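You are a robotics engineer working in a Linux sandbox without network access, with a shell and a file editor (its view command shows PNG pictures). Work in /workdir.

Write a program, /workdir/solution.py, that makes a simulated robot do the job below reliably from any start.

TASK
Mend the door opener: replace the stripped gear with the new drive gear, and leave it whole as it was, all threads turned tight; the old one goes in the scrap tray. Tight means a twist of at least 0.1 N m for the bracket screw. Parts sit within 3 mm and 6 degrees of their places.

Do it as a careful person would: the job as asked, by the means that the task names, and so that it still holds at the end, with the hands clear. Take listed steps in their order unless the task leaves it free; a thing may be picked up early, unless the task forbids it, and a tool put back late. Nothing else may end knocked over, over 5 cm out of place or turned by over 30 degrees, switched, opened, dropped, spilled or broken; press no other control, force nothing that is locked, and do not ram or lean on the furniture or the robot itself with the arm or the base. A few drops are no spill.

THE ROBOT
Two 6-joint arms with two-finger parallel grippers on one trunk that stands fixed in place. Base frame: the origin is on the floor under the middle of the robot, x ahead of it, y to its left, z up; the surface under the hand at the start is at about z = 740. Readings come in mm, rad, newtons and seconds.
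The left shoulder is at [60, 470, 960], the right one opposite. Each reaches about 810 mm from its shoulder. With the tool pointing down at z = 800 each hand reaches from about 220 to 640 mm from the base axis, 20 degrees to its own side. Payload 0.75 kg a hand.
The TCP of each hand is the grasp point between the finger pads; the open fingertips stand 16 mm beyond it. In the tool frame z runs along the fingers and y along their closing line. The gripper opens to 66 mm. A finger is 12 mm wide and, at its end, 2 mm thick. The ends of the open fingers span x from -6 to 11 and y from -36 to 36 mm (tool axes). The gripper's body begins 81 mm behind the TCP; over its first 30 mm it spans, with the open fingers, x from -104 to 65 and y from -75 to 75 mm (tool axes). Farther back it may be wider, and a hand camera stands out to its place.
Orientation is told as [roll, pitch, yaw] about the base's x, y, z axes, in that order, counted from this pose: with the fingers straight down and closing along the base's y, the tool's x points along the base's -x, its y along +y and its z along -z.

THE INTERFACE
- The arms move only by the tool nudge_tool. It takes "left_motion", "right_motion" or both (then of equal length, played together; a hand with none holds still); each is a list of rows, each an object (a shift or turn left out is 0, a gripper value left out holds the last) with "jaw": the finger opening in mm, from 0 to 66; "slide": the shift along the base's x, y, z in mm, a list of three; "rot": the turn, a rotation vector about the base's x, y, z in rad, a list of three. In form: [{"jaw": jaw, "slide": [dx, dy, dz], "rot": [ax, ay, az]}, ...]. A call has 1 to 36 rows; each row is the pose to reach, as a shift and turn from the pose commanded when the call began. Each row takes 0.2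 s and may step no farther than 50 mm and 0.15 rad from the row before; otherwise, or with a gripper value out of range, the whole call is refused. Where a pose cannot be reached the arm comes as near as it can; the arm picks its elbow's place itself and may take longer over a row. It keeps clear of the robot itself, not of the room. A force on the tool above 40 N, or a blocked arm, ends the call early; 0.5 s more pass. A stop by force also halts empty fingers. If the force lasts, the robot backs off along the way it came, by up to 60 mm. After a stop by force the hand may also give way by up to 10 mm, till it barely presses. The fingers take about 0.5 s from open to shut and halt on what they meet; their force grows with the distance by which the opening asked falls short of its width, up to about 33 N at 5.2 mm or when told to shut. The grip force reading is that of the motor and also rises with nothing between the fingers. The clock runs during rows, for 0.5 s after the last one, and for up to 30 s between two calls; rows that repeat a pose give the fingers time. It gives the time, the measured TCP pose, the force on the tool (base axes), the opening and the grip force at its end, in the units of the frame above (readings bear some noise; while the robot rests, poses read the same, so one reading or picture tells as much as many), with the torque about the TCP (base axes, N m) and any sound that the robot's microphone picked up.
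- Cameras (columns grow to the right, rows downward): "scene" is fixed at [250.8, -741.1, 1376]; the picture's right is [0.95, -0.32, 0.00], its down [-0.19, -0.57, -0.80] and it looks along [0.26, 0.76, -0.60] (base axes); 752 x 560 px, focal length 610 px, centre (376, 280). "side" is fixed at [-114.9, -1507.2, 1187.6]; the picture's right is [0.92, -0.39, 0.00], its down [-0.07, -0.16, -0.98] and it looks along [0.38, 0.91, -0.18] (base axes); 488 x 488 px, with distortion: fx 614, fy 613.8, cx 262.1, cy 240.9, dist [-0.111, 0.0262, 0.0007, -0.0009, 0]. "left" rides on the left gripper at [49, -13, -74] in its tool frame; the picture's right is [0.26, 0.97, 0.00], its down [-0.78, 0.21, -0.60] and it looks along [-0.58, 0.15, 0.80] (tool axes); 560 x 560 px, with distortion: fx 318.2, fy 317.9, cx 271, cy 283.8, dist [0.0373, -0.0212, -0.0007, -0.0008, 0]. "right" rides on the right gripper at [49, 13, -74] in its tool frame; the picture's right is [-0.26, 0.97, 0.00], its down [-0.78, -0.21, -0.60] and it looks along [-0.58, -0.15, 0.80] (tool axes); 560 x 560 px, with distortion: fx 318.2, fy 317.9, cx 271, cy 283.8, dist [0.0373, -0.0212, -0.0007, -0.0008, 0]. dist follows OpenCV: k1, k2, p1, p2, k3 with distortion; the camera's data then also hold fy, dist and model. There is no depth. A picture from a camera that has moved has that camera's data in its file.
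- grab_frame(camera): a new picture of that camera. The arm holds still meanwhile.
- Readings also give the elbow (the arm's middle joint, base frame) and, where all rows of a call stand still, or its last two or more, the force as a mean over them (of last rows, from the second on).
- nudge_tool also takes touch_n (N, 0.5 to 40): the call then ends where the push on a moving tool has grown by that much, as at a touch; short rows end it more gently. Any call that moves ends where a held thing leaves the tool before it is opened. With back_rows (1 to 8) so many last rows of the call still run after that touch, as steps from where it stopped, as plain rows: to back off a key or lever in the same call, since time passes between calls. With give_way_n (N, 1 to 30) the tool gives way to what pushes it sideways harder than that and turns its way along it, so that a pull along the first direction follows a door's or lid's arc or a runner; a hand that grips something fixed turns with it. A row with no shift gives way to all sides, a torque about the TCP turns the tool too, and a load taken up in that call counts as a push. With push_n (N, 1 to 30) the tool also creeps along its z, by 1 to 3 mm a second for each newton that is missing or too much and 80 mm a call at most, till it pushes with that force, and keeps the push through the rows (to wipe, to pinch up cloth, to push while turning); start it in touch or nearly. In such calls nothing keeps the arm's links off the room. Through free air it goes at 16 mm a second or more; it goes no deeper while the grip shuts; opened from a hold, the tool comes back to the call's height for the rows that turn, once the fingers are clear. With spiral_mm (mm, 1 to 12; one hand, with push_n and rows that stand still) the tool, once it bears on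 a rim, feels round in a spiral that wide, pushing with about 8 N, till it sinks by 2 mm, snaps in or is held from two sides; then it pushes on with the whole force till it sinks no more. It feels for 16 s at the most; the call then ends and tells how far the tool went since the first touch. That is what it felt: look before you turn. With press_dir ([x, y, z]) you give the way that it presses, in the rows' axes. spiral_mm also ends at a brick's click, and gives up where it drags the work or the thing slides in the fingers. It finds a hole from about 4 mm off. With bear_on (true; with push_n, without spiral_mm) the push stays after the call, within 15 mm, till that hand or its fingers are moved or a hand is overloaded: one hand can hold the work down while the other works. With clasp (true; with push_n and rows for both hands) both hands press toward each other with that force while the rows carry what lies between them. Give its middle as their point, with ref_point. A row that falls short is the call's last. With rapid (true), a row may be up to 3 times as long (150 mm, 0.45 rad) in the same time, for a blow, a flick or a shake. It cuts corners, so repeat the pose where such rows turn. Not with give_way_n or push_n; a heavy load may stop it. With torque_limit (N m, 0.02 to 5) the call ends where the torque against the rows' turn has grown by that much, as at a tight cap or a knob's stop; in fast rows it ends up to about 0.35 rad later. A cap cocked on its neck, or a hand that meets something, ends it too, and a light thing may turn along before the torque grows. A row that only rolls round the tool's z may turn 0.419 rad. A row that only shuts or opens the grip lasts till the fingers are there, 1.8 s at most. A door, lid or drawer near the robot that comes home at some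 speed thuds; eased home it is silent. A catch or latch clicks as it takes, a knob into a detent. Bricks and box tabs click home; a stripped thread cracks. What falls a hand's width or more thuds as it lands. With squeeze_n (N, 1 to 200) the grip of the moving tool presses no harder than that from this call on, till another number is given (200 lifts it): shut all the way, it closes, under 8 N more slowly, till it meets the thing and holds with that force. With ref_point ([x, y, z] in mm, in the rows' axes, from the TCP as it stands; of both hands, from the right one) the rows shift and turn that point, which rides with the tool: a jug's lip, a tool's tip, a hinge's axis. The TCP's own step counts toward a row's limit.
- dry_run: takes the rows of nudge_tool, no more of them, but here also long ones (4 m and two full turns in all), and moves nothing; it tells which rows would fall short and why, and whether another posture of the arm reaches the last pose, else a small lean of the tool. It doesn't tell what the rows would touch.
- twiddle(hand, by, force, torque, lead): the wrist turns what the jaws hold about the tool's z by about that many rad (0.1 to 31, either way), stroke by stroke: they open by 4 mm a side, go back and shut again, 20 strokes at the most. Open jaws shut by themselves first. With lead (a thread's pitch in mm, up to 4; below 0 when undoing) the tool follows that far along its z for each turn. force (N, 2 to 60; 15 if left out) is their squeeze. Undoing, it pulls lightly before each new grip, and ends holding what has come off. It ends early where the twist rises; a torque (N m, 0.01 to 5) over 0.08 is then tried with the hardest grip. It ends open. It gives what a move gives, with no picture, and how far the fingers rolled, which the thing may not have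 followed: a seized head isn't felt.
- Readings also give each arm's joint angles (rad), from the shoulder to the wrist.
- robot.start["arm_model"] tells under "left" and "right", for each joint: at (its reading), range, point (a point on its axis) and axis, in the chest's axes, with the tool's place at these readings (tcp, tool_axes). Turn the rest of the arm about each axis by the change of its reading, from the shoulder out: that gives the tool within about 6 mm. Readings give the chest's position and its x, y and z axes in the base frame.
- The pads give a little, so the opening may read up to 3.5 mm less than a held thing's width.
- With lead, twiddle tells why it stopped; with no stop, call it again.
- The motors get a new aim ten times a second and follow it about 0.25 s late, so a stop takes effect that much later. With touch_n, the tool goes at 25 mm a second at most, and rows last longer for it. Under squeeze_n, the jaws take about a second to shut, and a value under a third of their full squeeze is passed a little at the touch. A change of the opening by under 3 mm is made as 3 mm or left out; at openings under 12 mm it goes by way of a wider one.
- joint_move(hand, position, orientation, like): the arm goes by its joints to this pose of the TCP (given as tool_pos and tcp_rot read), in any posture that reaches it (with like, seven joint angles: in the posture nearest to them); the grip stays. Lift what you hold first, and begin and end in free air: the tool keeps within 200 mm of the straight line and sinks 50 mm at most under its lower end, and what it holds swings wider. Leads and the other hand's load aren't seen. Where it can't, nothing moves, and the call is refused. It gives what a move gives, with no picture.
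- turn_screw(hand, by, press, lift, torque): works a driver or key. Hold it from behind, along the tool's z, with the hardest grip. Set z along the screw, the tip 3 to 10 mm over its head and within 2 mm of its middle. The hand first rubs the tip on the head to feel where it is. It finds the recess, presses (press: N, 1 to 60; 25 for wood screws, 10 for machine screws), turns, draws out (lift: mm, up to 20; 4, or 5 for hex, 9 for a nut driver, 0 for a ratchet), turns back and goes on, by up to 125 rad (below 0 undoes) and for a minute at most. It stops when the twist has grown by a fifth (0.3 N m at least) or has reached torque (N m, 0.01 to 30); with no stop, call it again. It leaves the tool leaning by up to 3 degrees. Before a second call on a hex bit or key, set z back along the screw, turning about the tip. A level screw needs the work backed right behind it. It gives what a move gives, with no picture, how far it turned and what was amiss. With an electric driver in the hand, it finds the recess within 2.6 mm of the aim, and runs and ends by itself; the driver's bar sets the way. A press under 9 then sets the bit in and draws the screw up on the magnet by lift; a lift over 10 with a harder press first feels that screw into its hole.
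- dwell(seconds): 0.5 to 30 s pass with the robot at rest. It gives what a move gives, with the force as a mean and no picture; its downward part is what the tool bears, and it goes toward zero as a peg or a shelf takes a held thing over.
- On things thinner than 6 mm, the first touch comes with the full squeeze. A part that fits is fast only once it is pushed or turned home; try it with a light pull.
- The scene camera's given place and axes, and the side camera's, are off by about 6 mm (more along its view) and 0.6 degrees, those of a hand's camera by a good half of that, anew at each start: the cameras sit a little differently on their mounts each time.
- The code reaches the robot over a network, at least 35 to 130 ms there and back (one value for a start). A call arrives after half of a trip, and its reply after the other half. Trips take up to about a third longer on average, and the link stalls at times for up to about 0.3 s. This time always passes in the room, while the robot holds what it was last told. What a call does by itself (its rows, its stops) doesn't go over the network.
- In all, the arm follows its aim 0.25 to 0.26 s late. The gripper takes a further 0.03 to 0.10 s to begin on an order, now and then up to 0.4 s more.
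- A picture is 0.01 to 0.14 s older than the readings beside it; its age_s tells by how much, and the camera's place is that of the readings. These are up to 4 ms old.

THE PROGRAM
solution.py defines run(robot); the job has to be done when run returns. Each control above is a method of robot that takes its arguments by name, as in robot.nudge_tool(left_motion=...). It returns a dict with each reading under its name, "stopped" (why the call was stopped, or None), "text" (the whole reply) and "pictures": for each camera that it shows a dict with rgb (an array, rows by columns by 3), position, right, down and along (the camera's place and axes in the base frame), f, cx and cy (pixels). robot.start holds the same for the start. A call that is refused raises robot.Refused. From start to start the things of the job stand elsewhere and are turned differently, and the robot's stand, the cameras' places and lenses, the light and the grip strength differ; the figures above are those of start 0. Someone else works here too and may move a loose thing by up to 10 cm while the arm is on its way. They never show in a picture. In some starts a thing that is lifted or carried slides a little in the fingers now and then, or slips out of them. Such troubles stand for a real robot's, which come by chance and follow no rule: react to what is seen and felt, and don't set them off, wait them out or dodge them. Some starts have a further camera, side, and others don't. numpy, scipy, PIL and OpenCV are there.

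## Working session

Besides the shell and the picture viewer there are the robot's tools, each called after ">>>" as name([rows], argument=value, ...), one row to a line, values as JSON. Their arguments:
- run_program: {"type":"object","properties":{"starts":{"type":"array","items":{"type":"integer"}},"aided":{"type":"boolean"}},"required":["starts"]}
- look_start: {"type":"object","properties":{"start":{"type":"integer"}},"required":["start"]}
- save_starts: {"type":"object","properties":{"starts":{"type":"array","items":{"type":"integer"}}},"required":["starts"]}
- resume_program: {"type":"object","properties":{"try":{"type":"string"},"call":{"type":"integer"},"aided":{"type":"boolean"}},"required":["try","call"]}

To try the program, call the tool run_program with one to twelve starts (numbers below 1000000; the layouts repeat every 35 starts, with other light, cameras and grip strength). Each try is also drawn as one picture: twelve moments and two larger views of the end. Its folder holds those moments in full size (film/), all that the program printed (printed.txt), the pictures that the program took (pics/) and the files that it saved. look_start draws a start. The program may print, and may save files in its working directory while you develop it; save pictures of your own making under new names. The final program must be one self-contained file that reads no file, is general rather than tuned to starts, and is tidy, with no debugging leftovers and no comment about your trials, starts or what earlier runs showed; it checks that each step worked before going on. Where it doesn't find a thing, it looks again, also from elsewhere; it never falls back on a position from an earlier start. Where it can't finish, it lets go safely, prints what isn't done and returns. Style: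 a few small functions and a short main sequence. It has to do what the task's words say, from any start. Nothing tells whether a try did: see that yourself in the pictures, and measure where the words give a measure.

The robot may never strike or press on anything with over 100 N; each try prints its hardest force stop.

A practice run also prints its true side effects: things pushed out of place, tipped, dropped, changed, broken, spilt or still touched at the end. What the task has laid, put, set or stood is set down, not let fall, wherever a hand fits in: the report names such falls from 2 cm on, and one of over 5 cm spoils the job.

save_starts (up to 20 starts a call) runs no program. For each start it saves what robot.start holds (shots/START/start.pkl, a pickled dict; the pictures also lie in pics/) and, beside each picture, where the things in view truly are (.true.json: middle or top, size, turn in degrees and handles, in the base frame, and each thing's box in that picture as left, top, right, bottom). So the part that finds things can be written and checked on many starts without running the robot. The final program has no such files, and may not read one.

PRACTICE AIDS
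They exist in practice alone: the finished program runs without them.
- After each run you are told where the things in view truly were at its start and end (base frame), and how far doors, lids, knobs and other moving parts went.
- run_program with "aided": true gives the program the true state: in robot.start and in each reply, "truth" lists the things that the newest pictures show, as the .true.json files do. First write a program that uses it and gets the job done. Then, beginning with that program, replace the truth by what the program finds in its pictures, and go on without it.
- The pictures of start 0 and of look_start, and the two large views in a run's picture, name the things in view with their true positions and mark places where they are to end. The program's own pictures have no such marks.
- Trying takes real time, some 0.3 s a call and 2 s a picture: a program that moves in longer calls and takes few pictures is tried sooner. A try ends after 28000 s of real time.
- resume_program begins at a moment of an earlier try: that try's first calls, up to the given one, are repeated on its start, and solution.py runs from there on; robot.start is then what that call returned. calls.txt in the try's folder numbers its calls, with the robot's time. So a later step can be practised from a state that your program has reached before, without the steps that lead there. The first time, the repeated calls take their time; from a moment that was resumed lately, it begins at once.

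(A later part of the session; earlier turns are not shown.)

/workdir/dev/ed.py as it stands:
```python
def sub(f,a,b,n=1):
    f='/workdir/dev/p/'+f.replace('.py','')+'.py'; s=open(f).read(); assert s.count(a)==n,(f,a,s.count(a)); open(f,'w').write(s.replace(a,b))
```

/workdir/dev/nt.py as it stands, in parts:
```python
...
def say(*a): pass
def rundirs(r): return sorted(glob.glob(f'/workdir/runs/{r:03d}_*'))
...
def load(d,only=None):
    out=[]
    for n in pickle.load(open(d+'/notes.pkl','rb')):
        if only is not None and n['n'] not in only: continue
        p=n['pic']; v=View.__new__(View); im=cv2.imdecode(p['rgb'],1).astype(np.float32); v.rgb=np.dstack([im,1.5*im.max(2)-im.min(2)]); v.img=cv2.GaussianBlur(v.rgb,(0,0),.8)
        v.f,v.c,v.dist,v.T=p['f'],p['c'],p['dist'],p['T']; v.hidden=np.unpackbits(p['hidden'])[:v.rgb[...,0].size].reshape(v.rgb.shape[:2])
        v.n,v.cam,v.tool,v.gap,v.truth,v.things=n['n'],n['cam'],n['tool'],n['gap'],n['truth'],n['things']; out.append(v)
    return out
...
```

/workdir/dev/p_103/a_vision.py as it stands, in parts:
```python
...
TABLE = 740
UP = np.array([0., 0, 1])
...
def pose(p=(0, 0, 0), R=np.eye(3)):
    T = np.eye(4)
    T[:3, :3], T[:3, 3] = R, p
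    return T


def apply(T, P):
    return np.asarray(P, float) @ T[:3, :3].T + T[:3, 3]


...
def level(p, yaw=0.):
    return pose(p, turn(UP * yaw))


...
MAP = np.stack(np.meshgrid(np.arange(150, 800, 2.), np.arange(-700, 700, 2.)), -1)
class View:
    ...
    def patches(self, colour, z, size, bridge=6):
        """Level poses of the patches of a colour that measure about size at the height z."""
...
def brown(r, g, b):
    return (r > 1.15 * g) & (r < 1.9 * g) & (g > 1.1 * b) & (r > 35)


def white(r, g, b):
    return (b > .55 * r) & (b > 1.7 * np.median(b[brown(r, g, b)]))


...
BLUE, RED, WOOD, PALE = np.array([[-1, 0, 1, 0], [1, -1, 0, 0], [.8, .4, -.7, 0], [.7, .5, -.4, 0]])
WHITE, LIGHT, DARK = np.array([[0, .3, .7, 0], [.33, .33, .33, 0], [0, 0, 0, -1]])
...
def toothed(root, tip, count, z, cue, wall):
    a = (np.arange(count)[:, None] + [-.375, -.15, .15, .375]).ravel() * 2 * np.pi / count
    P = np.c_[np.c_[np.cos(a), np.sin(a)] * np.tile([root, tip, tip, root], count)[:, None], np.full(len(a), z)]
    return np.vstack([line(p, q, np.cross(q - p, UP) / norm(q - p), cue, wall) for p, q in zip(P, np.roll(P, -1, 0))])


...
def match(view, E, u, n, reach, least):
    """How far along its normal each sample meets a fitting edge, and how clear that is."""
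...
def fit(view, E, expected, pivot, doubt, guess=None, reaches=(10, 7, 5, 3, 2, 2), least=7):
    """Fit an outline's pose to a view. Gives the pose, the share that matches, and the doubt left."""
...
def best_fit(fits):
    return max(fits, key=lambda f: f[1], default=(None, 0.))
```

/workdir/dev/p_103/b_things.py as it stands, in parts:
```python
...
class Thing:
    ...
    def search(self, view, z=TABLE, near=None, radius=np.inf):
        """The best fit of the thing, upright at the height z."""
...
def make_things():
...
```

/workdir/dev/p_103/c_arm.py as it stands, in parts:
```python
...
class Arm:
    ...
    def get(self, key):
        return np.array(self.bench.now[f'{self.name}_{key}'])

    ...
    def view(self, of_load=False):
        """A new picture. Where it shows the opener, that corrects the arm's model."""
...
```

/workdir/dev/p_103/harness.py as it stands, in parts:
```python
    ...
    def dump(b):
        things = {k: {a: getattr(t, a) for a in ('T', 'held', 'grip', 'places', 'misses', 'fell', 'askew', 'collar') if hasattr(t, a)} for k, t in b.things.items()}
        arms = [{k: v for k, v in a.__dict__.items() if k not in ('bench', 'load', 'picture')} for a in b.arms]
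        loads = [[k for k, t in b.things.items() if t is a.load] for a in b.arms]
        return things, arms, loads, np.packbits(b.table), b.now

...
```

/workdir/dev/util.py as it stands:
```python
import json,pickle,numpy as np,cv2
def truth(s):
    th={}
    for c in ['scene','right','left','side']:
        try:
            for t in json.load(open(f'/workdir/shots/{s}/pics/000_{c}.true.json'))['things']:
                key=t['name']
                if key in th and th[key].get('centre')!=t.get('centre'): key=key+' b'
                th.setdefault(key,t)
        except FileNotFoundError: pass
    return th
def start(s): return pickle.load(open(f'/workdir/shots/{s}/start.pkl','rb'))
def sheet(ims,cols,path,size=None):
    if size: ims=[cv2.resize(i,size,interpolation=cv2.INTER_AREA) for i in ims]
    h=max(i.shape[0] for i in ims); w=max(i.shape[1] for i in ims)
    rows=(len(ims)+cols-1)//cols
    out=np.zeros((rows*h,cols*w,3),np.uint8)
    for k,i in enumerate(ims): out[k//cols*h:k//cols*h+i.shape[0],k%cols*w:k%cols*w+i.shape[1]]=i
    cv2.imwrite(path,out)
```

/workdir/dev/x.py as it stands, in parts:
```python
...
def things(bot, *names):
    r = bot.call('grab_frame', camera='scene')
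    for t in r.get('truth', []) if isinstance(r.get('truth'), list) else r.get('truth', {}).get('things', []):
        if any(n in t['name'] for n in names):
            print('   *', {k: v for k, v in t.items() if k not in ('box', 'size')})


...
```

View /workdir/dev/a.png

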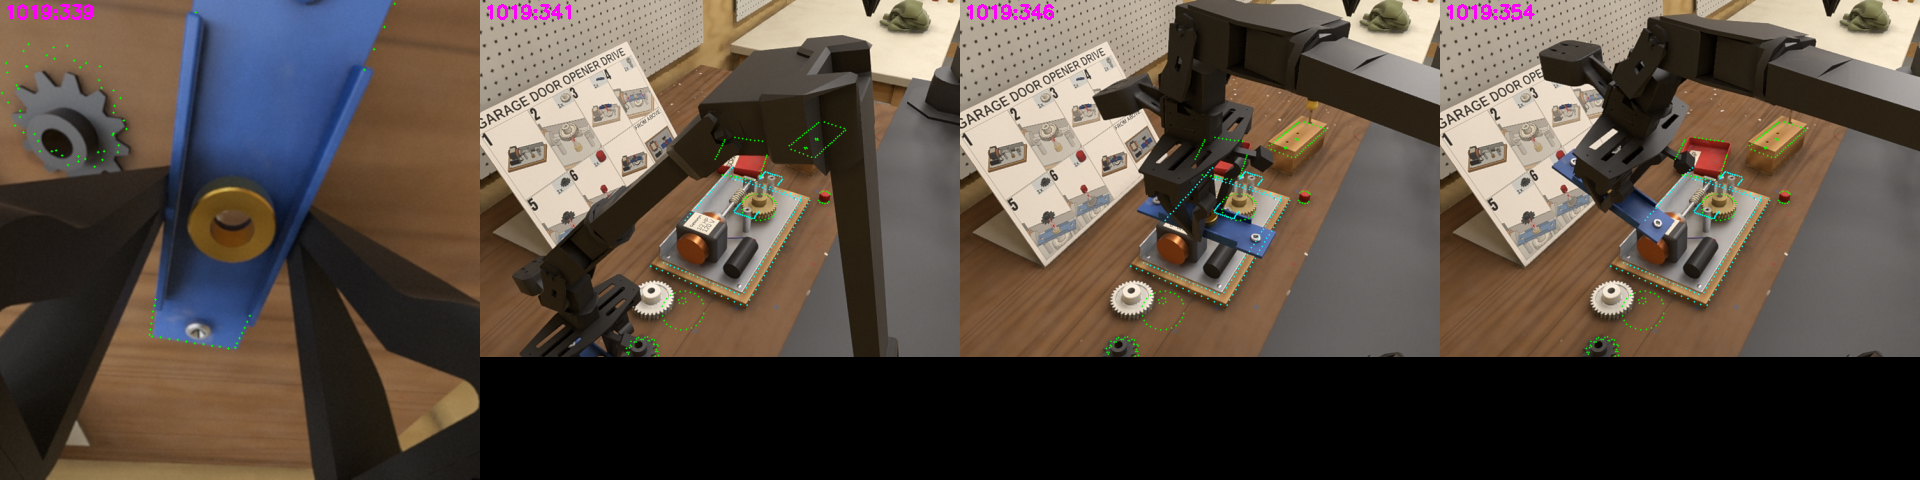

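```bash
cd /workdir/dev; cat > r6.py <<'E'
from nt import *
import re
from multiprocessing import Pool
def job(d):
    out=[]; L=open(d+'/say.txt').read().splitlines(); ns=[]
    for l in L:
        m=re.match(r'\s*(\d+)\s+\d+ (spot sprocket|find sprocket)',l)
        if m: ns.append(int(m[1]))
    vs=load(d,ns)
    for v in vs:
        T,held=v.things['sprocket']; t=[t for t in v.truth or [] if t['name']=='chain sprocket']
        if not t or t[0]['centre'][2]>750 or norm(np.array(t[0]['centre'][:2])-T[:2,3])>40: continue
        s=make_things()['sprocket']; s.edges=toothed(20,25.7,12,4,BLUE+.3*DARK,4)
        F,g=best_fit(s.fit(v,pose((x,y,0))@T,(20,20,6),(.02,.02)) for x,y in ((0,0),(9,9),(9,-9),(-9,9),(-9,-9),(15,0),(-15,0),(0,15),(0,-15)))
        if g<.55: continue
        P=v.plan(TABLE+3); out.append((d.split('/')[-1],v.n,v.cam,F[:3,3],P.round().astype(np.uint8)[:,:,:].copy()))
    return [(a,b,c,p,zlib.compress(pickle.dumps(P),1)) for a,b,c,p,P in out]
if __name__=='__main__':
    ds=[d for r in (79,80,81,82,83,87,92,93,95,98,103,105) for d in rundirs(r)]
    with Pool(2) as p: R=sum(p.map(job,ds,1),[])
    pickle.dump(R,open('r6.pkl','wb'))
E
time OMP_NUM_THREADS=1 python3 r6.py; ls -la r6.pkl
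cat > r7.py <<'E'
from nt import *
R=pickle.load(open('r6.pkl','rb'))
class V(View):
    def __init__(s,P): s.P=P
    def plan(s,z): return s.P
def rel(k,top):
    def f(r,g,b):
        m=brown(r,g,b); return (r<k*np.median((r/(b+1))[m])*b)&(b<top*r)&~white(r,g,b)
    return f
def rel2(k,top):
    def f(r,g,b):
        m=brown(r,g,b); return (r<k*np.median((r/(b+1))[m])*b)&(b<top*r)
    return f
rules={'old':grey,'abs1.45':lambda r,g,b:(r<1.45*b)&(b<1.5*r)&~white(r,g,b),'abs1.4 nowhite':lambda r,g,b:(r<1.4*b)&(b<1.6*r),'rel.75':rel(.75,1.6),'rel.75nw':rel2(.75,1.6),'rel.8nw':rel2(.8,1.6),'rel.7nw':rel2(.7,1.6)}
st=[];res={k:[] for k in rules};cnt={k:[] for k in rules}
for d,n,cam,p,z in R:
    P=pickle.loads(zlib.decompress(z)).astype(np.float32); r,g,b=P; rad=norm(MAP-p[:2],axis=2); m=(rad>12)&(rad<19)&(r>0); t=brown(*P)
    st.append((np.median((r/(b+1))[m]),np.median((r/(b+1))[t]),np.median(b[m])/np.median(b[t])))
    for k,f in rules.items():
        ps=list(V(P).patches(f,743,(48,48))); res[k].append(min([norm(T[:2,3]-p[:2]) for T in ps],default=99)); cnt[k].append(len(ps))
st=np.array(st); q=[0,1,5,50,95,99,100]
print(len(R)); print('r/b',np.percentile(st[:,0],q)); print('table',np.percentile(st[:,1],q)); print('ratio',np.percentile(st[:,0]/st[:,1],q)); print('b/bt',np.percentile(st[:,2],q))
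for k in rules: e=np.array(res[k]); print(k,'missed',(e>20).sum(),'>6',(e>6).sum(),'median',np.median(e).round(1),'patches',np.mean(cnt[k]).round(2),[f'{r[0][:3]}:{r[0][9:]}:{r[1]}' for r,x in zip(R,e) if x>20][:8])
E
python3 r7.py
```

```text
-rw-r--r-- 1 agent agent 41082547 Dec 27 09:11 r6.pkl
404
r/b [0.76 0.83 0.87 1.   1.14 1.2  1.26]
table [1.51 1.58 1.65 1.87 2.11 2.26 2.43]
ratio [0.37 0.48 0.49 0.54 0.57 0.59 0.62]
b/bt [0.68 0.72 0.77 1.01 1.64 2.   2.52]
old missed 32 >6 77 median 1.9 patches 1.6 ['080:363:328', '080:366:323', '080:368:352', '081:374:84', '081:374:317', '082:388:319', '082:389:310', '083:397:320']
abs1.45 missed 28 >6 58 median 1.3 patches 1.68 ['080:366:323', '080:368:352', '081:374:317', '082:388:319', '083:397:320', '083:401:323', '087:409:329', '087:416:311']
abs1.4 nowhite missed 17 >6 30 median 1.1 patches 1.77 ['079:353:71', '079:353:802', '080:366:323', '081:374:317', '082:388:319', '087:409:329', '092:429:346', '098:1019:351']
rel.75 missed 21 >6 58 median 1.2 patches 1.65 ['080:366:323', '080:368:352', '081:374:317', '082:388:319', '083:397:320', '083:401:323', '087:409:329', '087:416:311']
rel.75nw missed 15 >6 21 median 1.1 patches 1.72 ['079:353:71', '079:353:802', '080:366:323', '081:374:317', '082:388:319', '087:409:329', '092:429:346', '093:437:873']
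rel.8nw missed 17 >6 22 median 1.0 patches 1.79 ['079:353:71', '079:353:802', '080:366:323', '081:374:317', '082:388:319', '087:409:329', '092:429:346', '093:437:87']
rel.7nw missed 11 >6 18 median 1.2 patches 1.78 ['079:353:71', '079:353:802', '080:366:323', '081:374:317', '082:388:319', '087:409:329', '092:429:346', '098:1019:351']
real	2m2.745s
user	3m36.651s
sys	0m4.006s
```

```bash
cd /workdir/dev; cat > /tmp/e.py <<'E'
from ed import sub
sub('a_vision', '''def grey(r, g, b):
    return (r < 1.25 * b) & (b < 1.25 * r) & ~white(r, g, b)
''', '''def steel(r, g, b):
    return (r < .7 * b * np.median((r / (b + 1))[brown(r, g, b)])) & (b < 1.6 * r)


def grey(r, g, b):
    return steel(r, g, b) & ~white(r, g, b)
''')
sub('a_vision', '''WHITE, LIGHT, DARK = np.array([[0, .3, .7, 0], [.33, .33, .33, 0], [0, 0, 0, -1]])''',
 '''WHITE, LIGHT, DARK, STEEL = np.array([[0, .3, .7, 0], [.33, .33, .33, 0], [0, 0, 0, -1], [-1, 0, 1, -.3]])''')
sub('b_things', '''    detail, standoff, ends_alike = None, 15, False
''', '''    detail, standoff, ends_alike, other_edges, other_colours = None, 15, False, (), ()
''')
sub('b_things', '''        found, good, _ = best_fit(fit(view, edges, T @ level((0, 0, 0), phase), apply(T, UP * height), doubt,
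                                      reaches=reaches) for phase in self.phases)
''', '''        found, good, _ = best_fit(fit(view, E, T @ level((0, 0, 0), phase), apply(T, UP * height), doubt, None, reaches)
                                  for E in (edges, *self.other_edges) for phase in self.phases)
''')
sub('b_things', '''        for patch in view.patches(self.colour, z + self.mark[2], self.patch, self.bridge):
''', '''        for patch in itertools.chain(*(view.patches(colour, z + self.mark[2], self.patch, self.bridge)
                                       for colour in (self.colour, *self.other_colours))):
''')
sub('b_things', '''                       grain=.6, phases=(0, .13, .26, .39), seat=85, pinch=11.5, width=22.4),
''', '''                       other_edges=[toothed(20, 25.7, 12, 4, STEEL, 4)], other_colours=[steel],
                       grain=.6, phases=(0, .13, .26, .39), seat=85, pinch=11.5, width=22.4),
''')
E
PYTHONPATH=. python3 /tmp/e.py
cat > r8.py <<'E'
from nt import *
import re,time
from multiprocessing import Pool
def job(d):
    out=[]; L=open(d+'/say.txt').read().splitlines(); kinds={}
    for l in L:
        m=re.match(r'\s*(\d+)\s+\d+ (spot on shaft sprocket|spot sprocket|find sprocket).*\s([01]\.\d\d)$',l)
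        if m: kinds[int(m[1])]=m[2],float(m[3])
    for v in load(d,kinds):
        k,was=kinds[v.n]; T,held=v.things['sprocket']; s=make_things()['sprocket']; t0=time.process_time()
        t=[t for t in v.truth or [] if t['name']=='chain sprocket']
        if k=='spot on shaft sprocket': F,g=s.fit(v,T,(2,2,3),(.01,.01),(5,3,2,2))
        elif k=='spot sprocket': F,g=s.search(v,T[2,3],T,130)
        else: F,g=s.search(v,TABLE)
        out.append((d.split('/')[-1],v.n,k,v.cam,t and (t[0]['centre'],t[0].get('tilt')),was,g,None if F is None else F[:3,3],T[:3,3],time.process_time()-t0))
    return out
if __name__=='__main__':
    ds=[d for r in (79,80,81,82,83,87,92,93,95,98,103,105) for d in rundirs(r)]
    with Pool(2) as p: R=sum(p.map(job,ds,1),[])
    pickle.dump(R,open('r8.pkl','wb'))
E
cat > r9.py <<'E'
import pickle,numpy as np
np.set_printoptions(precision=2,suppress=True,linewidth=200)
R=pickle.load(open('r8.pkl','rb'))
for k in ('spot on shaft sprocket','spot sprocket'):
    S=[r for r in R if r[2]==k]; q=[0,1,3,10,50]
    print(k,len(S),'was',np.percentile([r[5] for r in S],q),'now',np.percentile([r[6] for r in S],q),'cpu',np.mean([r[9] for r in S]))
    D=np.array([r[7]-r[8] for r in S if r[5]>.5]); print('  shift',np.percentile(np.linalg.norm(D[:,:2],axis=1),[50,95,99,100]),np.percentile(D[:,2],[0,5,50,95,100]))
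    for r in S:
        if r[5]<.5 or np.linalg.norm((r[7]-r[8])[:2])>2: print('   ',r[0],r[1],r[4],r[5],round(r[6],2),r[7],r[8])
for r in R:
    if r[2]=='find sprocket' and r[6]>.36: print(r[0],r[1],r[3],r[4],r[5],round(r[6],2),r[7])
E
time OMP_NUM_THREADS=1 python3 r8.py 2>&1 | tail -3; python3 r9.py
```

```text
spot on shaft sprocket 261 was [0.19 0.6  0.65 0.72 0.84] now [0.19 0.61 0.65 0.72 0.84] cpu 0.06265805444444421
  shift [0.57 1.23 1.66 2.09] [-1.28 -0.5   0.22  1.27  2.85]
    080_start362 63 ([351.0, 157.0, 774.0], 130) 0.2 0.2 [350.87  59.43 825.  ] [350.64  60.07 825.  ]
    098_start459 884 ([350.0, 60.0, 833.0], 0) 0.73 0.73 [340.52  61.28 825.79] [342.44  60.47 825.  ]
    103_start1043 95 ([321.0, -142.0, 748.0], 180) 0.19 0.19 [452.5  -33.28 825.14] [452.31 -33.44 825.  ]
spot sprocket 397 was [0.06 0.26 0.6  0.7  0.81] now [0.06 0.75 0.81 0.87 0.95] cpu 0.6797260281057935
  shift [ 1.62  4.53  9.31 89.83] [-5.35 -2.69 -0.28  1.43  6.94]
    079_start351 72 ([301.0, 8.0, 748.0], 0) 0.92 0.95 [305.38  -2.03 740.81] [306.  -4. 740.]
    079_start352 872 ([307.0, -24.0, 748.0], 0) 0.85 0.97 [303.57 -25.53 738.84] [305.9  -25.1  741.69]
    079_start354 815 ([297.0, 392.0, 748.0], 0) 0.78 0.93 [296.79 392.35 741.7 ] [293.6  392.26 742.14]
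    079_start355 317 ([282.0, -161.0, 748.0], 0) 0.79 0.93 [ 283.02 -156.91  741.08] [ 281.95 -158.68  742.82]
    079_start356 73 ([270.0, 99.0, 748.0], 0) 0.72 0.93 [271.16  89.75 741.25] [270.  92. 740.]
    079_start356 318 ([270.0, 99.0, 748.0], 0) 0.7 0.91 [273.1   89.71 741.61] [270.94  89.98 741.61]
    079_start356 753 ([244.0, 19.0, 748.0], 0) 0.06 0.06 [271.35  86.01 743.22] [273.5   90.45 743.  ]
    079_start356 768 ([244.0, 19.0, 748.0], 0) 0.26 0.92 [245.96   9.53 741.32] [250.36   1.31 740.  ]
    079_start356 784 ([244.0, 19.0, 748.0], 0) 0.8 0.89 [245.96   9.47 741.02] [250.35   1.31 740.  ]
    079_start357 83 ([302.0, 36.0, 748.0], 0) 0.91 0.98 [285.68  32.17 740.55] [282.  32. 740.]
    079_start358 811 ([293.0, 21.0, 748.0], 0) 0.77 0.92 [280.51  30.97 740.36] [281.97  33.45 742.91]
    079_start359 71 ([265.0, 73.0, 748.0], 0) 0.88 0.92 [268.09  57.74 740.44] [270.  56. 740.]
    079_start360 388 ([272.0, 128.0, 748.0], 0) 0.78 0.95 [272.4  126.59 741.3 ] [269.61 127.22 741.47]
    079_start360 832 ([272.0, 128.0, 748.0], 0) 0.81 0.95 [270.98 126.81 741.18] [273.09 127.21 743.01]
    079_start361 71 ([315.0, 21.0, 748.0], 0) 0.88 0.97 [303.93  32.83 740.73] [306.  32. 740.]
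    080_start363 75 ([343.0, 381.0, 748.0], 0) 0.81 0.92 [343.25 369.81 739.5 ] [342. 368. 740.]
    080_start364 108 ([305.0, -7.0, 748.0], 0) 0.82 0.96 [307.46 -18.17 739.82] [306. -16. 740.]
    080_start365 330 ([271.0, -49.0, 748.0], 0) 0.75 0.92 [272.97 -51.   741.74] [271.   -51.77 740.86]
    080_start366 75 ([280.0, -66.0, 748.0], 0) 0.66 0.93 [272.25 -64.6  739.37] [270. -64. 740.]
    080_start368 95 ([271.0, 175.0, 748.0], 0) 0.71 0.89 [261.81 170.92 740.75] [270. 176. 740.]
    080_start368 847 ([271.0, 175.0, 748.0], 0) 0.7 0.85 [261.35 173.49 740.62] [263.39 172.6  745.1 ]
    080_start372 301 ([421.0, -306.0, 748.0], 0) 0.92 0.97 [ 427.07 -316.58  739.72] [ 424.93 -317.97  741.08]
    080_start373 300 ([282.0, -406.0, 748.0], 0) 0.86 0.96 [ 277.23 -399.05  739.82] [ 282.63 -399.52  740.38]
    080_start373 812 ([282.0, -406.0, 748.0], 0) 0.85 0.98 [ 278.68 -401.04  740.52] [ 277.02 -399.4   740.4 ]
    081_start369 85 ([299.0, -4.0, 748.0], 0) 0.85 0.97 [284.34 -16.32 739.27] [282. -16. 740.]
    081_start369 856 ([299.0, -4.0, 748.0], 0) 0.83 0.97 [281.   -13.14 738.35] [283.72 -14.36 741.05]
    081_start369 870 ([295.0, -7.0, 748.0], 0) 0.83 0.98 [276.75 -16.95 738.52] [280.82 -12.82 739.  ]
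    081_start369 877 ([295.0, -7.0, 748.0], 0) 0.87 0.97 [281.2  -15.79 740.29] [276.49 -16.69 739.19]
    081_start374 84 ([273.0, 68.0, 748.0], 0) 0.84 0.96 [267.62  56.09 740.49] [270.  56. 740.]
    081_start374 310 ([273.0, 68.0, 748.0], 0) 0.87 0.96 [269.63  57.01 741.2 ] [267.5   55.9  740.78]
    081_start374 811 ([273.0, 68.0, 748.0], 0) 0.79 0.93 [265.48  53.1  743.68] [269.34  55.88 741.76]
    081_start375 330 ([344.0, -474.0, 748.0], 0) 0.82 0.89 [ 343.8  -484.09  738.33] [ 341.58 -484.76  740.17]
    081_start377 319 ([303.0, -552.0, 748.0], 0) 0.75 0.81 [ 308.94 -556.82  738.54] [ 306.75 -556.3   741.37]
    081_start377 831 ([303.0, -552.0, 748.0], 0) 0.76 0.97 [ 308.29 -560.33  740.25] [ 308.38 -557.17  739.43]
    081_start379 313 ([376.0, 291.0, 748.0], 0) 0.8 0.94 [356.01 295.88 738.94] [353.97 296.05 739.92]
    081_start379 809 ([376.0, 291.0, 748.0], 0) 0.84 0.94 [357.52 297.3  739.57] [355.59 296.43 739.93]
    081_start380 84 ([261.0, -144.0, 748.0], 0) 0.92 0.99 [ 267.38 -148.63  740.17] [ 270. -148.  740.]
    081_start380 807 ([261.0, -144.0, 748.0], 0) 0.94 0.98 [ 270.7  -151.05  746.02] [ 269.29 -148.29  741.77]
    081_start381 893 ([275.0, 157.0, 748.0], 0) 0.79 0.92 [268.76 151.53 741.2 ] [271.39 152.83 742.51]
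    081_start382 325 ([325.0, 162.0, 748.0], 0) 0.66 0.91 [321.34 164.53 740.91] [318.06 163.41 741.85]
    081_start382 835 ([325.0, 162.0, 748.0], 0) 0.76 0.93 [319.11 163.21 741.32] [321.75 165.04 741.86]
    081_start383 87 ([298.0, -5.0, 748.0], 0) 0.85 0.98 [307.36   6.14 741.17] [306.   8. 740.]
    081_start384 84 ([310.0, -24.0, 748.0], 0) 0.77 0.95 [316.47 -38.51 739.52] [318. -40. 740.]
    082_start384 88 ([304.0, -2.0, 748.0], 0) 0.82 0.95 [310.66 -16.22 739.23] [306. -16. 740.]
    082_start385 82 ([304.0, 47.0, 748.0], 0) 0.9 0.94 [306.55  46.46 740.29] [306.  44. 740.]
    082_start387 103 ([318.0, -19.0, 748.0], 0) 0.84 0.98 [319.76 -17.62 739.77] [318. -16. 740.]
    082_start389 798 ([361.0, 422.0, 748.0], 0) 0.81 0.99 [355.89 415.3  740.82] [355.19 417.48 743.74]
    082_start393 80 ([309.0, 181.0, 748.0], 0) 0.81 0.93 [306.31 178.2  740.73] [306. 176. 740.]
    082_start393 333 ([309.0, 181.0, 748.0], 0) 0.69 0.9 [307.86 179.49 741.45] [305.91 178.51 741.48]
    082_start393 837 ([309.0, 181.0, 748.0], 0) 0.77 0.9 [305.69 178.22 740.56] [308.16 180.21 742.58]
    082_start394 776 ([280.0, 47.0, 748.0], 0) 0.9 0.97 [271.06  59.28 739.  ] [270.3   56.47 740.31]
    082_start395 329 ([272.0, 134.0, 748.0], 0) 0.72 0.88 [284.15 139.51 741.39] [281.1  139.9  743.07]
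    082_start395 851 ([272.0, 134.0, 748.0], 0) 0.71 0.94 [282.54 139.32 740.7 ] [285.14 140.48 744.26]
    083_start385 80 ([304.0, 46.0, 748.0], 0) 0.94 0.97 [306.31  46.3  740.31] [306.  44. 740.]
    083_start391 312 ([379.0, 285.0, 748.0], 0) 0.55 0.86 [369.97 284.24 740.38] [365.31 285.73 740.61]
    083_start391 826 ([379.0, 285.0, 748.0], 0) 0.74 0.97 [365.65 285.57 740.16] [369.37 284.91 741.71]
    083_start396 78 ([307.0, -197.0, 748.0], 0) 0.94 0.99 [ 296.84 -185.24  740.92] [ 294. -184.  740.]
    083_start396 321 ([307.0, -197.0, 748.0], 0) 0.83 0.94 [ 298.43 -184.52  740.61] [ 296.59 -185.4   741.63]
    083_start396 842 ([307.0, -197.0, 748.0], 0) 0.94 0.99 [ 295.42 -185.74  742.78] [ 298.68 -185.17  741.96]
    083_start397 915 ([345.0, 358.0, 748.0], 0) 0.84 0.93 [344.02 368.69 739.94] [340.91 369.32 742.11]
    083_start398 843 ([323.0, 337.0, 748.0], 0) 0.79 0.97 [331.09 334.05 739.9 ] [329.08 333.07 740.96]
    083_start400 82 ([268.0, -23.0, 748.0], 0) 0.86 0.98 [271.67 -29.9  740.85] [270. -28. 740.]
    083_start401 323 ([271.0, 128.0, 748.0], 0) 0.72 0.89 [273.41 139.36 741.53] [270.2  139.65 741.39]
    083_start401 820 ([271.0, 128.0, 748.0], 0) 0.78 0.91 [270.25 137.46 740.54] [273.92 139.84 742.55]
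    083_start404 84 ([300.0, 1.0, 748.0], 0) 0.84 0.96 [307.41  -5.57 738.53] [306.  -4. 740.]
    083_start405 827 ([304.0, 35.0, 748.0], 0) 0.85 0.94 [293.03  30.5  743.03] [295.45  32.68 740.97]
    087_start406 841 ([381.0, 289.0, 748.0], 0) 0.87 0.94 [367.06 297.42 740.52] [364.58 297.51 741.13]
    087_start408 318 ([380.0, -380.0, 748.0], 0) 0.86 0.98 [ 374.03 -374.99  740.63] [ 376.99 -375.62  740.81]
    087_start408 829 ([380.0, -380.0, 748.0], 0) 0.8 0.98 [ 377.37 -380.38  741.13] [ 373.65 -375.2   741.31]
    087_start409 816 ([270.0, 67.0, 748.0], 0) 0.84 0.91 [268.11  66.52 743.3 ] [270.36  68.63 742.15]
    087_start410 323 ([350.0, -452.0, 748.0], 0) 0.82 0.89 [ 354.75 -451.16  738.89] [ 353.76 -448.03  739.19]
    087_start410 818 ([350.0, -452.0, 748.0], 0) 0.85 0.95 [ 356.17 -449.74  738.33] [ 354.52 -451.31  739.21]
    087_start411 93 ([302.0, -59.0, 748.0], 0) 0.74 0.83 [308.42 -54.89 738.9 ] [306. -52. 740.]
    087_start413 927 ([299.0, 18.0, 748.0], 0) 0.89 0.96 [304.56   4.59 747.48] [304.08   7.39 740.55]
    087_start414 83 ([259.0, 126.0, 748.0], 0) 0.81 0.93 [267.71 137.56 741.38] [270. 140. 740.]
    087_start414 322 ([259.0, 126.0, 748.0], 0) 0.64 0.91 [271.01 138.8  741.11] [267.42 137.84 741.9 ]
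    087_start414 805 ([259.0, 126.0, 748.0], 0) 0.79 0.93 [269.1  140.68 740.41] [271.37 139.43 742.27]
    087_start416 311 ([275.0, 143.0, 748.0], 0) 0.67 0.92 [271.93 151.31 741.14] [269.62 150.88 741.75]
    087_start416 810 ([275.0, 143.0, 748.0], 0) 0.76 0.93 [270.29 150.71 740.71] [272.65 152.12 743.29]
    087_start418 849 ([297.0, 3.0, 748.0], 0) 0.77 0.92 [305.     6.56 741.26] [305.78   8.54 742.59]
    092_start420 80 ([296.0, 41.0, 748.0], 0) 0.88 0.92 [293.83  35.64 740.41] [294.  32. 740.]
    092_start420 894 ([296.0, 42.0, 748.0], 0) 0.88 0.94 [293.83  36.65 740.72] [295.05  34.76 739.71]
    092_start421 974 ([293.0, -46.0, 748.0], 0) 0.93 0.97 [292.91 -42.63 742.16] [293.28 -39.31 740.92]
    092_start423 334 ([302.0, 171.0, 748.0], 0) 0.7 0.89 [307.34 161.68 741.31] [305.37 162.48 741.85]
    092_start423 911 ([340.0, 148.0, 748.0], 0) 0.71 0.81 [344.61 141.05 740.15] [305.96 164.09 742.05]
    092_start424 340 ([431.0, 382.0, 748.0], 0) 0.62 0.82 [440.45 381.19 740.46] [437.78 379.69 740.48]
    092_start425 83 ([283.0, -156.0, 748.0], 0) 0.93 0.97 [ 280.96 -156.86  740.99] [ 282. -160.  740.]
    092_start426 84 ([270.0, 131.0, 748.0], 0) 0.64 0.89 [265.76 137.19 742.44] [270. 140. 740.]
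    092_start426 331 ([270.0, 131.0, 748.0], 0) 0.63 0.93 [269.52 138.27 741.62] [265.54 137.47 743.07]
    092_start426 844 ([270.0, 131.0, 748.0], 0) 0.81 0.96 [267.99 137.36 740.39] [270.22 139.15 743.95]
    092_start427 117 ([307.0, 23.0, 748.0], 0) 0.87 0.92 [312.94  29.34 739.36] [306.  32. 740.]
    092_start427 1033 ([307.0, 23.0, 748.0], 0) 0.92 0.94 [311.34  27.33 739.77] [313.34  30.05 739.73]
    092_start429 80 ([275.0, 64.0, 748.0], 0) 0.92 0.96 [269.71  70.99 740.97] [270.  68. 740.]
    092_start429 848 ([258.0, 159.0, 748.0], 0) 0.08 0.08 [255.21  55.63 740.7 ] [271.21  70.37 740.86]
    093_start431 99 ([300.0, 4.0, 748.0], 0) 0.92 0.96 [305.52  -1.18 739.94] [306.  -4. 740.]
    093_start433 321 ([321.0, 336.0, 748.0], 0) 0.75 0.88 [328.46 347.16 739.31] [329.41 344.71 739.44]
    093_start434 899 ([305.0, -6.0, 748.0], 0) 0.6 0.96 [305.9  -15.3  740.38] [307.59 -13.89 744.56]
    093_start435 868 ([259.0, -41.0, 748.0], 0) 0.84 0.95 [268.82 -37.59 740.62] [270.83 -39.47 742.39]
    093_start436 85 ([317.0, 287.0, 748.0], 0) 0.74 0.91 [307.77 297.12 739.73] [306. 296. 740.]
    093_start438 335 ([264.0, 116.0, 748.0], 0) 0.74 0.87 [271.7  114.84 740.48] [268.58 116.47 742.43]
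    093_start438 934 ([264.0, 116.0, 748.0], 0) 0.73 0.94 [267.85 116.41 741.48] [272.51 115.3  741.81]
    093_start439 1027 ([298.0, -10.0, 748.0], 0) 0.67 0.96 [294.44  -6.27 739.27] [294.51  -2.98 744.62]
    093_start440 1177 ([302.0, 27.0, 748.0], 0) 0.88 0.97 [289.91  30.89 743.89] [294.18  31.81 741.43]
    093_start442 358 ([289.0, -92.0, 748.0], 0) 0.81 0.93 [281.57 -84.82 739.97] [281.92 -87.24 739.77]
    093_start442 976 ([289.0, -92.0, 748.0], 0) 0.93 0.95 [283.8  -87.97 739.45] [281.62 -85.26 740.54]
    095_start443 323 ([390.0, -376.0, 748.0], 0) 0.9 0.93 [ 383.66 -373.95  740.44] [ 375.69 -375.7   742.8 ]
    095_start443 860 ([390.0, -376.0, 748.0], 0) 0.78 0.99 [ 385.58 -375.28  744.56] [ 383.25 -374.27  741.26]
    095_start444 84 ([268.0, 41.0, 748.0], 0) 0.95 0.97 [269.08  47.11 740.25] [270.  44. 740.]
    095_start445 339 ([349.0, -453.0, 748.0], 0) 0.83 0.95 [ 347.05 -450.18  738.65] [ 341.75 -448.18  740.08]
    095_start448 83 ([300.0, 39.0, 748.0], 0) 0.88 0.99 [303.53  21.69 740.21] [306.  20. 740.]
    095_start449 345 ([262.0, 116.0, 748.0], 0) 0.71 0.89 [272.05 127.88 741.41] [269.85 128.43 741.62]
    095_start451 326 ([385.0, 294.0, 748.0], 0) 0.77 0.91 [367.22 295.91 739.92] [363.81 296.1  740.45]
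    095_start452 89 ([284.0, 19.0, 748.0], 0) 0.8 0.98 [280.21  20.94 740.14] [282.  20. 740.]
    095_start453 1274 ([302.0, 3.0, 748.0], 0) 0.76 0.96 [304.33   6.86 741.43] [305.71   9.15 744.12]
    095_start482 828 ([289.0, -488.0, 748.0], 0) 0.86 0.96 [ 294.02 -486.07  739.71] [ 292.99 -483.88  739.25]
    098_start1019 349 ([383.0, 420.0, 748.0], 0) 0.28 0.8 [395.84 417.09 739.5 ] [388.99 416.22 740.52]
    098_start1019 876 ([469.0, 429.0, 748.0], 0) 0.62 0.63 [480.98 427.38 737.22] [391.67 417.72 741.04]
    098_start1019 883 ([469.0, 429.0, 748.0], 0) 0.88 0.95 [483.04 425.65 740.34] [480.8  427.38 737.27]
    098_start1022 116 ([453.0, -208.0, 748.0], 0) 0.88 0.97 [ 452.12 -210.5   737.73] [ 450. -208.  740.]
    098_start1022 354 ([453.0, -208.0, 748.0], 0) 0.77 0.81 [ 453.94 -210.53  739.07] [ 451.71 -210.65  738.6 ]
    098_start422 80 ([318.0, -17.0, 748.0], 0) 0.77 0.95 [332.47 -17.3  739.69] [330. -16. 740.]
    098_start455 82 ([293.0, 12.0, 748.0], 0) 0.91 0.96 [293.39  10.11 739.65] [294.   8. 740.]
    098_start456 104 ([299.0, -33.0, 748.0], 0) 0.94 0.98 [293.03 -37.07 740.51] [294. -40. 740.]
    098_start456 984 ([317.0, -43.0, 748.0], 0) 0.89 0.98 [312.09 -47.97 737.5 ] [293.93 -38.43 737.85]
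    098_start457 933 ([307.0, -31.0, 748.0], 0) 0.83 0.96 [302.46 -25.54 738.79] [305.42 -26.65 742.5 ]
    098_start458 82 ([328.0, 165.0, 748.0], 0) 0.79 0.95 [327.74 165.6  741.24] [330. 164. 740.]
    098_start458 339 ([328.0, 165.0, 748.0], 0) 0.74 0.77 [329.76 165.77 739.34] [327.45 165.76 741.85]
    098_start458 905 ([328.0, 165.0, 748.0], 0) 0.82 0.96 [326.67 167.54 741.16] [329.5  165.98 739.7 ]
    098_start460 82 ([277.0, -153.0, 748.0], 0) 0.89 0.98 [ 272.96 -158.11  741.05] [ 270. -160.  740.]
    098_start460 323 ([277.0, -153.0, 748.0], 0) 0.88 0.99 [ 274.42 -157.41  740.77] [ 272.68 -158.41  741.85]
    098_start461 85 ([263.0, 109.0, 748.0], 0) 0.76 0.93 [269.4  101.54 741.38] [270. 104. 740.]
    098_start461 332 ([263.0, 109.0, 748.0], 0) 0.78 0.91 [271.94 103.45 741.26] [269.17 101.81 741.89]
    098_start461 847 ([263.0, 109.0, 748.0], 0) 0.8 0.93 [269.29 103.61 741.4 ] [272.34 104.07 742.43]
    098_start462 117 ([305.0, 37.0, 748.0], 0) 0.81 0.94 [299.04  43.39 739.82] [294.  44. 740.]
    098_start462 877 ([305.0, 37.0, 748.0], 0) 0.85 0.95 [298.12  42.25 741.06] [300.42  42.86 740.57]
    103_start1019 85 ([384.0, 421.0, 748.0], 0) 0.82 0.92 [388.41 417.41 739.82] [390. 416. 740.]
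    103_start1019 339 ([384.0, 421.0, 748.0], 0) 0.22 0.75 [398.11 417.56 739.72] [388.17 417.43 740.27]
    103_start1019 899 ([384.0, 421.0, 748.0], 0) 0.79 0.93 [397.63 419.43 740.27] [392.92 419.24 740.51]
    103_start1026 893 ([300.0, -24.0, 748.0], 0) 0.95 0.99 [293.39 -13.18 741.37] [293.23 -16.66 741.58]
    103_start1031 355 ([270.0, 128.0, 748.0], 0) 0.6 0.91 [271.35 128.5  740.68] [269.13 128.46 741.8 ]
    103_start1031 872 ([270.0, 128.0, 748.0], 0) 0.75 0.95 [269.75 128.52 740.37] [272.07 129.62 743.27]
    103_start1034 858 ([298.0, 3.0, 748.0], 0) 0.81 0.97 [304.73  -1.42 738.25] [306.48  -2.77 741.68]
    103_start1043 106 ([321.0, -142.0, 748.0], 180) 0.37 0.79 [ 319.5  -138.45  761.85] [ 299.16 -147.51  790.  ]
    103_start1047 356 ([408.0, 325.0, 748.0], 0) 0.73 0.86 [405.48 331.13 739.52] [402.6  332.86 739.83]
    103_start1047 880 ([408.0, 325.0, 748.0], 0) 0.82 0.98 [402.98 332.81 739.11] [405.13 331.65 740.36]
    103_start1049 84 ([308.0, -24.0, 748.0], 0) 0.83 0.97 [306.51 -30.84 739.51] [306. -28. 740.]
    103_start1049 381 ([308.0, -24.0, 748.0], 0) 0.78 0.91 [304.87 -28.59 740.43] [306.2  -30.56 740.27]
    103_start1049 1315 ([308.0, -24.0, 748.0], 0) 0.79 0.98 [303.07 -27.26 738.68] [305.17 -27.69 742.33]
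    103_start1050 80 ([306.0, 67.0, 748.0], 0) 0.93 0.93 [305.99  71.07 740.27] [306.  68. 740.]
    103_start1052 86 ([312.0, -7.0, 748.0], 0) 0.7 0.92 [313.07 -14.   739.86] [306. -16. 740.]
    103_start1057 848 ([294.0, -3.0, 748.0], 0) 0.86 0.89 [295.44  -6.43 747.14] [295.35  -3.54 741.07]
    105_start1066 324 ([274.0, 141.0, 748.0], 0) 0.24 0.92 [271.93 139.81 741.96] [268.32 139.33 744.71]
079_start356 760 scene ([244.0, 19.0, 748.0], 0) 0.79 0.81 [250.35   1.29 739.62]
079_start356 776 scene ([244.0, 19.0, 748.0], 0) 0.81 0.81 [250.35   1.31 739.62]
080_start362 108 right ([351.0, 157.0, 774.0], 130) 0.39 0.39 [762.32 125.63 740.4 ]
092_start429 850 scene ([258.0, 159.0, 748.0], 0) 0.71 0.83 [256.65 170.33 738.54]
098_start1019 356 scene ([383.0, 420.0, 748.0], 0) 0.74 0.77 [392.18 416.22 739.41]
103_start1019 346 scene ([384.0, 421.0, 748.0], 0) 0.46 0.44 [395.88 412.97 739.8 ]
103_start1019 354 scene ([384.0, 421.0, 748.0], 0) 0.73 0.41 [396.21 412.93 739.74]
103_start1043 99 scene ([321.0, -142.0, 748.0], 180) 0.71 0.79 [ 327.85 -134.34  740.97]
105_start1066 326 scene ([274.0, 141.0, 748.0], 0) 0.44 0.7 [269.66 133.39 741.43]
105_start1066 334 scene ([274.0, 141.0, 748.0], 0) 0.39 0.75 [270.14 133.91 742.26]
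105_start1066 342 scene ([274.0, 141.0, 748.0], 0) 0.35 0.75 [270.14 133.94 742.45]
105_start1066 348 left ([274.0, 141.0, 748.0], 0) 0.21 0.77 [269.75 141.58 748.51]
105_start1066 350 scene ([274.0, 141.0, 748.0], 0) 0.34 0.75 [270.17 133.79 742.15]
105_start1066 358 scene ([274.0, 141.0, 748.0], 0) 0.28 0.76 [270.09 133.8  742.35]
105_start1066 361 left ([274.0, 141.0, 748.0], 0) 0.0 0.4 [778.6  -37.29 741.56]
105_start1066 370 scene ([274.0, 141.0, 748.0], 0) 0.37 0.75 [270.03 133.51 741.73]
105_start1066 393 scene ([274.0, 141.0, 748.0], 0) 0.23 0.74 [269.97 133.04 740.97]
105_start1066 398 scene ([274.0, 141.0, 748.0], 0) 0.18 0.74 [269.8  133.09 741.11]
105_start1066 401 right ([274.0, 141.0, 748.0], 0) 0.48 0.48 [721.03 -87.74 740.45]
105_start1066 406 scene ([274.0, 141.0, 748.0], 0) 0.32 0.69 [270.04 133.48 741.58]
105_start1066 416 scene ([274.0, 141.0, 748.0], 0) 0.33 0.74 [269.68 133.08 740.98]
real	3m3.263s
user	5m39.634s
sys	0m3.972s
```

```bash
cd /workdir/dev; ls; wc -l p/*; diff -r p p_103
```

```text
a.png
b.png
ba0.py
ba1.py
core.py
core_old.py
dr.sh
e1.py
e10.py
e11.py
e12.py
e13.py
e14.py
e15.py
e16.py
e17.py
e18.py
e19.py
e2.py
e20.py
e21.py
e22.py
e3.py
e30.py
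e31.py
e32.py
e4.py
e40.py
e41.py
e42.py
e5.py
e6.py
e7.py
e8.py
e9.py
ed.py
f0.py
f1.py
f2.py
final_058.py
final_096.py
final_099.py
final_103.py
fits.pkl
fs.py
g1.py
g10.py
g11.py
g12.py
g13.py
g14.py
g15.py
g16.py
g17.py
g18.py
g19.py
g2.py
g20.py
g21.py
g22.py
g23.py
g24.py
g25.py
g26.py
g27.py
g28.py
g3.py
g4.py
g5.py
g6.py
g7.py
g8.py
g9.py
h1.py
h10.py
h2.py
h3.py
h4.py
h5.py
h6.py
h7.py
h8.py
h9.py
harness.py
hist.py
hov.pkl
i1.py
i2.py
i3.py
i4.py
i5.py
i6.py
i7.py
j1.py
j2.py
j3.py
j4.py
j5.py
j6.py
j7.py
j8.py
j9.py
k1.py
k2.py
kin.py
la.py
land.npy
last.py
lg.py
lint.py
loc.npy
m1.py
m2.py
m3.py
m4.py
m5.py
m6.py
m7.py
mk.py
mp.py
nt.py
p
p_050
p_052
p_057
p_061
p_068
p_078
p_080
p_081
p_083
p_087
p_092
p_093
p_095
p_096
p_099
p_103
plot.py
pp.py
q1.py
q10.py
q11.py
q12.py
q2.py
q3.py
q4.py
q5.py
q6.py
q7.py
q8.py
q9.py
r1.pkl
r1.py
r2.py
r3.py
r4.py
r5.py
r6.pkl
r6.py
r7.py
r8.pkl
r8.py
r9.py
s1.png
s2.png
s3.png
sid.py
sl.py
sm.py
sw.py
t1.py
t2.py
t3.py
t4.py
t5.py
t6.py
t7.py
t8.py
t9.py
tl.sh
tool.py
tr.py
util.py
v2.py
v3.py
vis.py
vw.py
x.py
x1.py
x2.py
x20.py
x21.py
x30.py
x31.py
x32.py
x_ins.py
x_out.py
x_sw.py
xg.py
xj.py
xlib.py
  319 p/a_vision.py
  107 p/b_things.py
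  363 p/c_arm.py
  159 p/d_bench.py
   88 p/e_move.py
  195 p/f_carry.py
   87 p/g_screws.py
  200 p/h_driver.py
  116 p/harness.py
   93 p/y_main.py
   10 p/z_run.py
 1737 total
diff -r p/a_vision.py p_103/a_vision.py
200,203d199
< def steel(r, g, b):
<     return (r < .7 * b * np.median((r / (b + 1))[brown(r, g, b)])) & (b < 1.6 * r)
< 
< 
205c201
<     return steel(r, g, b) & ~white(r, g, b)
---
>     return (r < 1.25 * b) & (b < 1.25 * r) & ~white(r, g, b)
213c209
< WHITE, LIGHT, DARK, STEEL = np.array([[0, .3, .7, 0], [.33, .33, .33, 0], [0, 0, 0, -1], [-1, 0, 1, -.3]])
---
> WHITE, LIGHT, DARK = np.array([[0, .3, .7, 0], [.33, .33, .33, 0], [0, 0, 0, -1]])
diff -r p/b_things.py p_103/b_things.py
26c26
<     detail, standoff, ends_alike, other_edges, other_colours = None, 15, False, (), ()
---
>     detail, standoff, ends_alike = None, 15, False
44,45c44,45
<         found, good, _ = best_fit(fit(view, E, T @ level((0, 0, 0), phase), apply(T, UP * height), doubt, None, reaches)
<                                   for E in (edges, *self.other_edges) for phase in self.phases)
---
>         found, good, _ = best_fit(fit(view, edges, T @ level((0, 0, 0), phase), apply(T, UP * height), doubt,
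>                                       reaches=reaches) for phase in self.phases)
52,53c52
<         for patch in itertools.chain(*(view.patches(colour, z + self.mark[2], self.patch, self.bridge)
<                                        for colour in (self.colour, *self.other_colours))):
---
>         for patch in view.patches(self.colour, z + self.mark[2], self.patch, self.bridge):
95d93
<                        other_edges=[toothed(20, 25.7, 12, 4, STEEL, 4)], other_colours=[steel],
```

```bash
cd /workdir/dev; cp -r p p_106; python3 mp.py; ls -la ../solution.py
```

```text
-rw-r--r-- 1 agent agent 81630 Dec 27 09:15 ../solution.py
```

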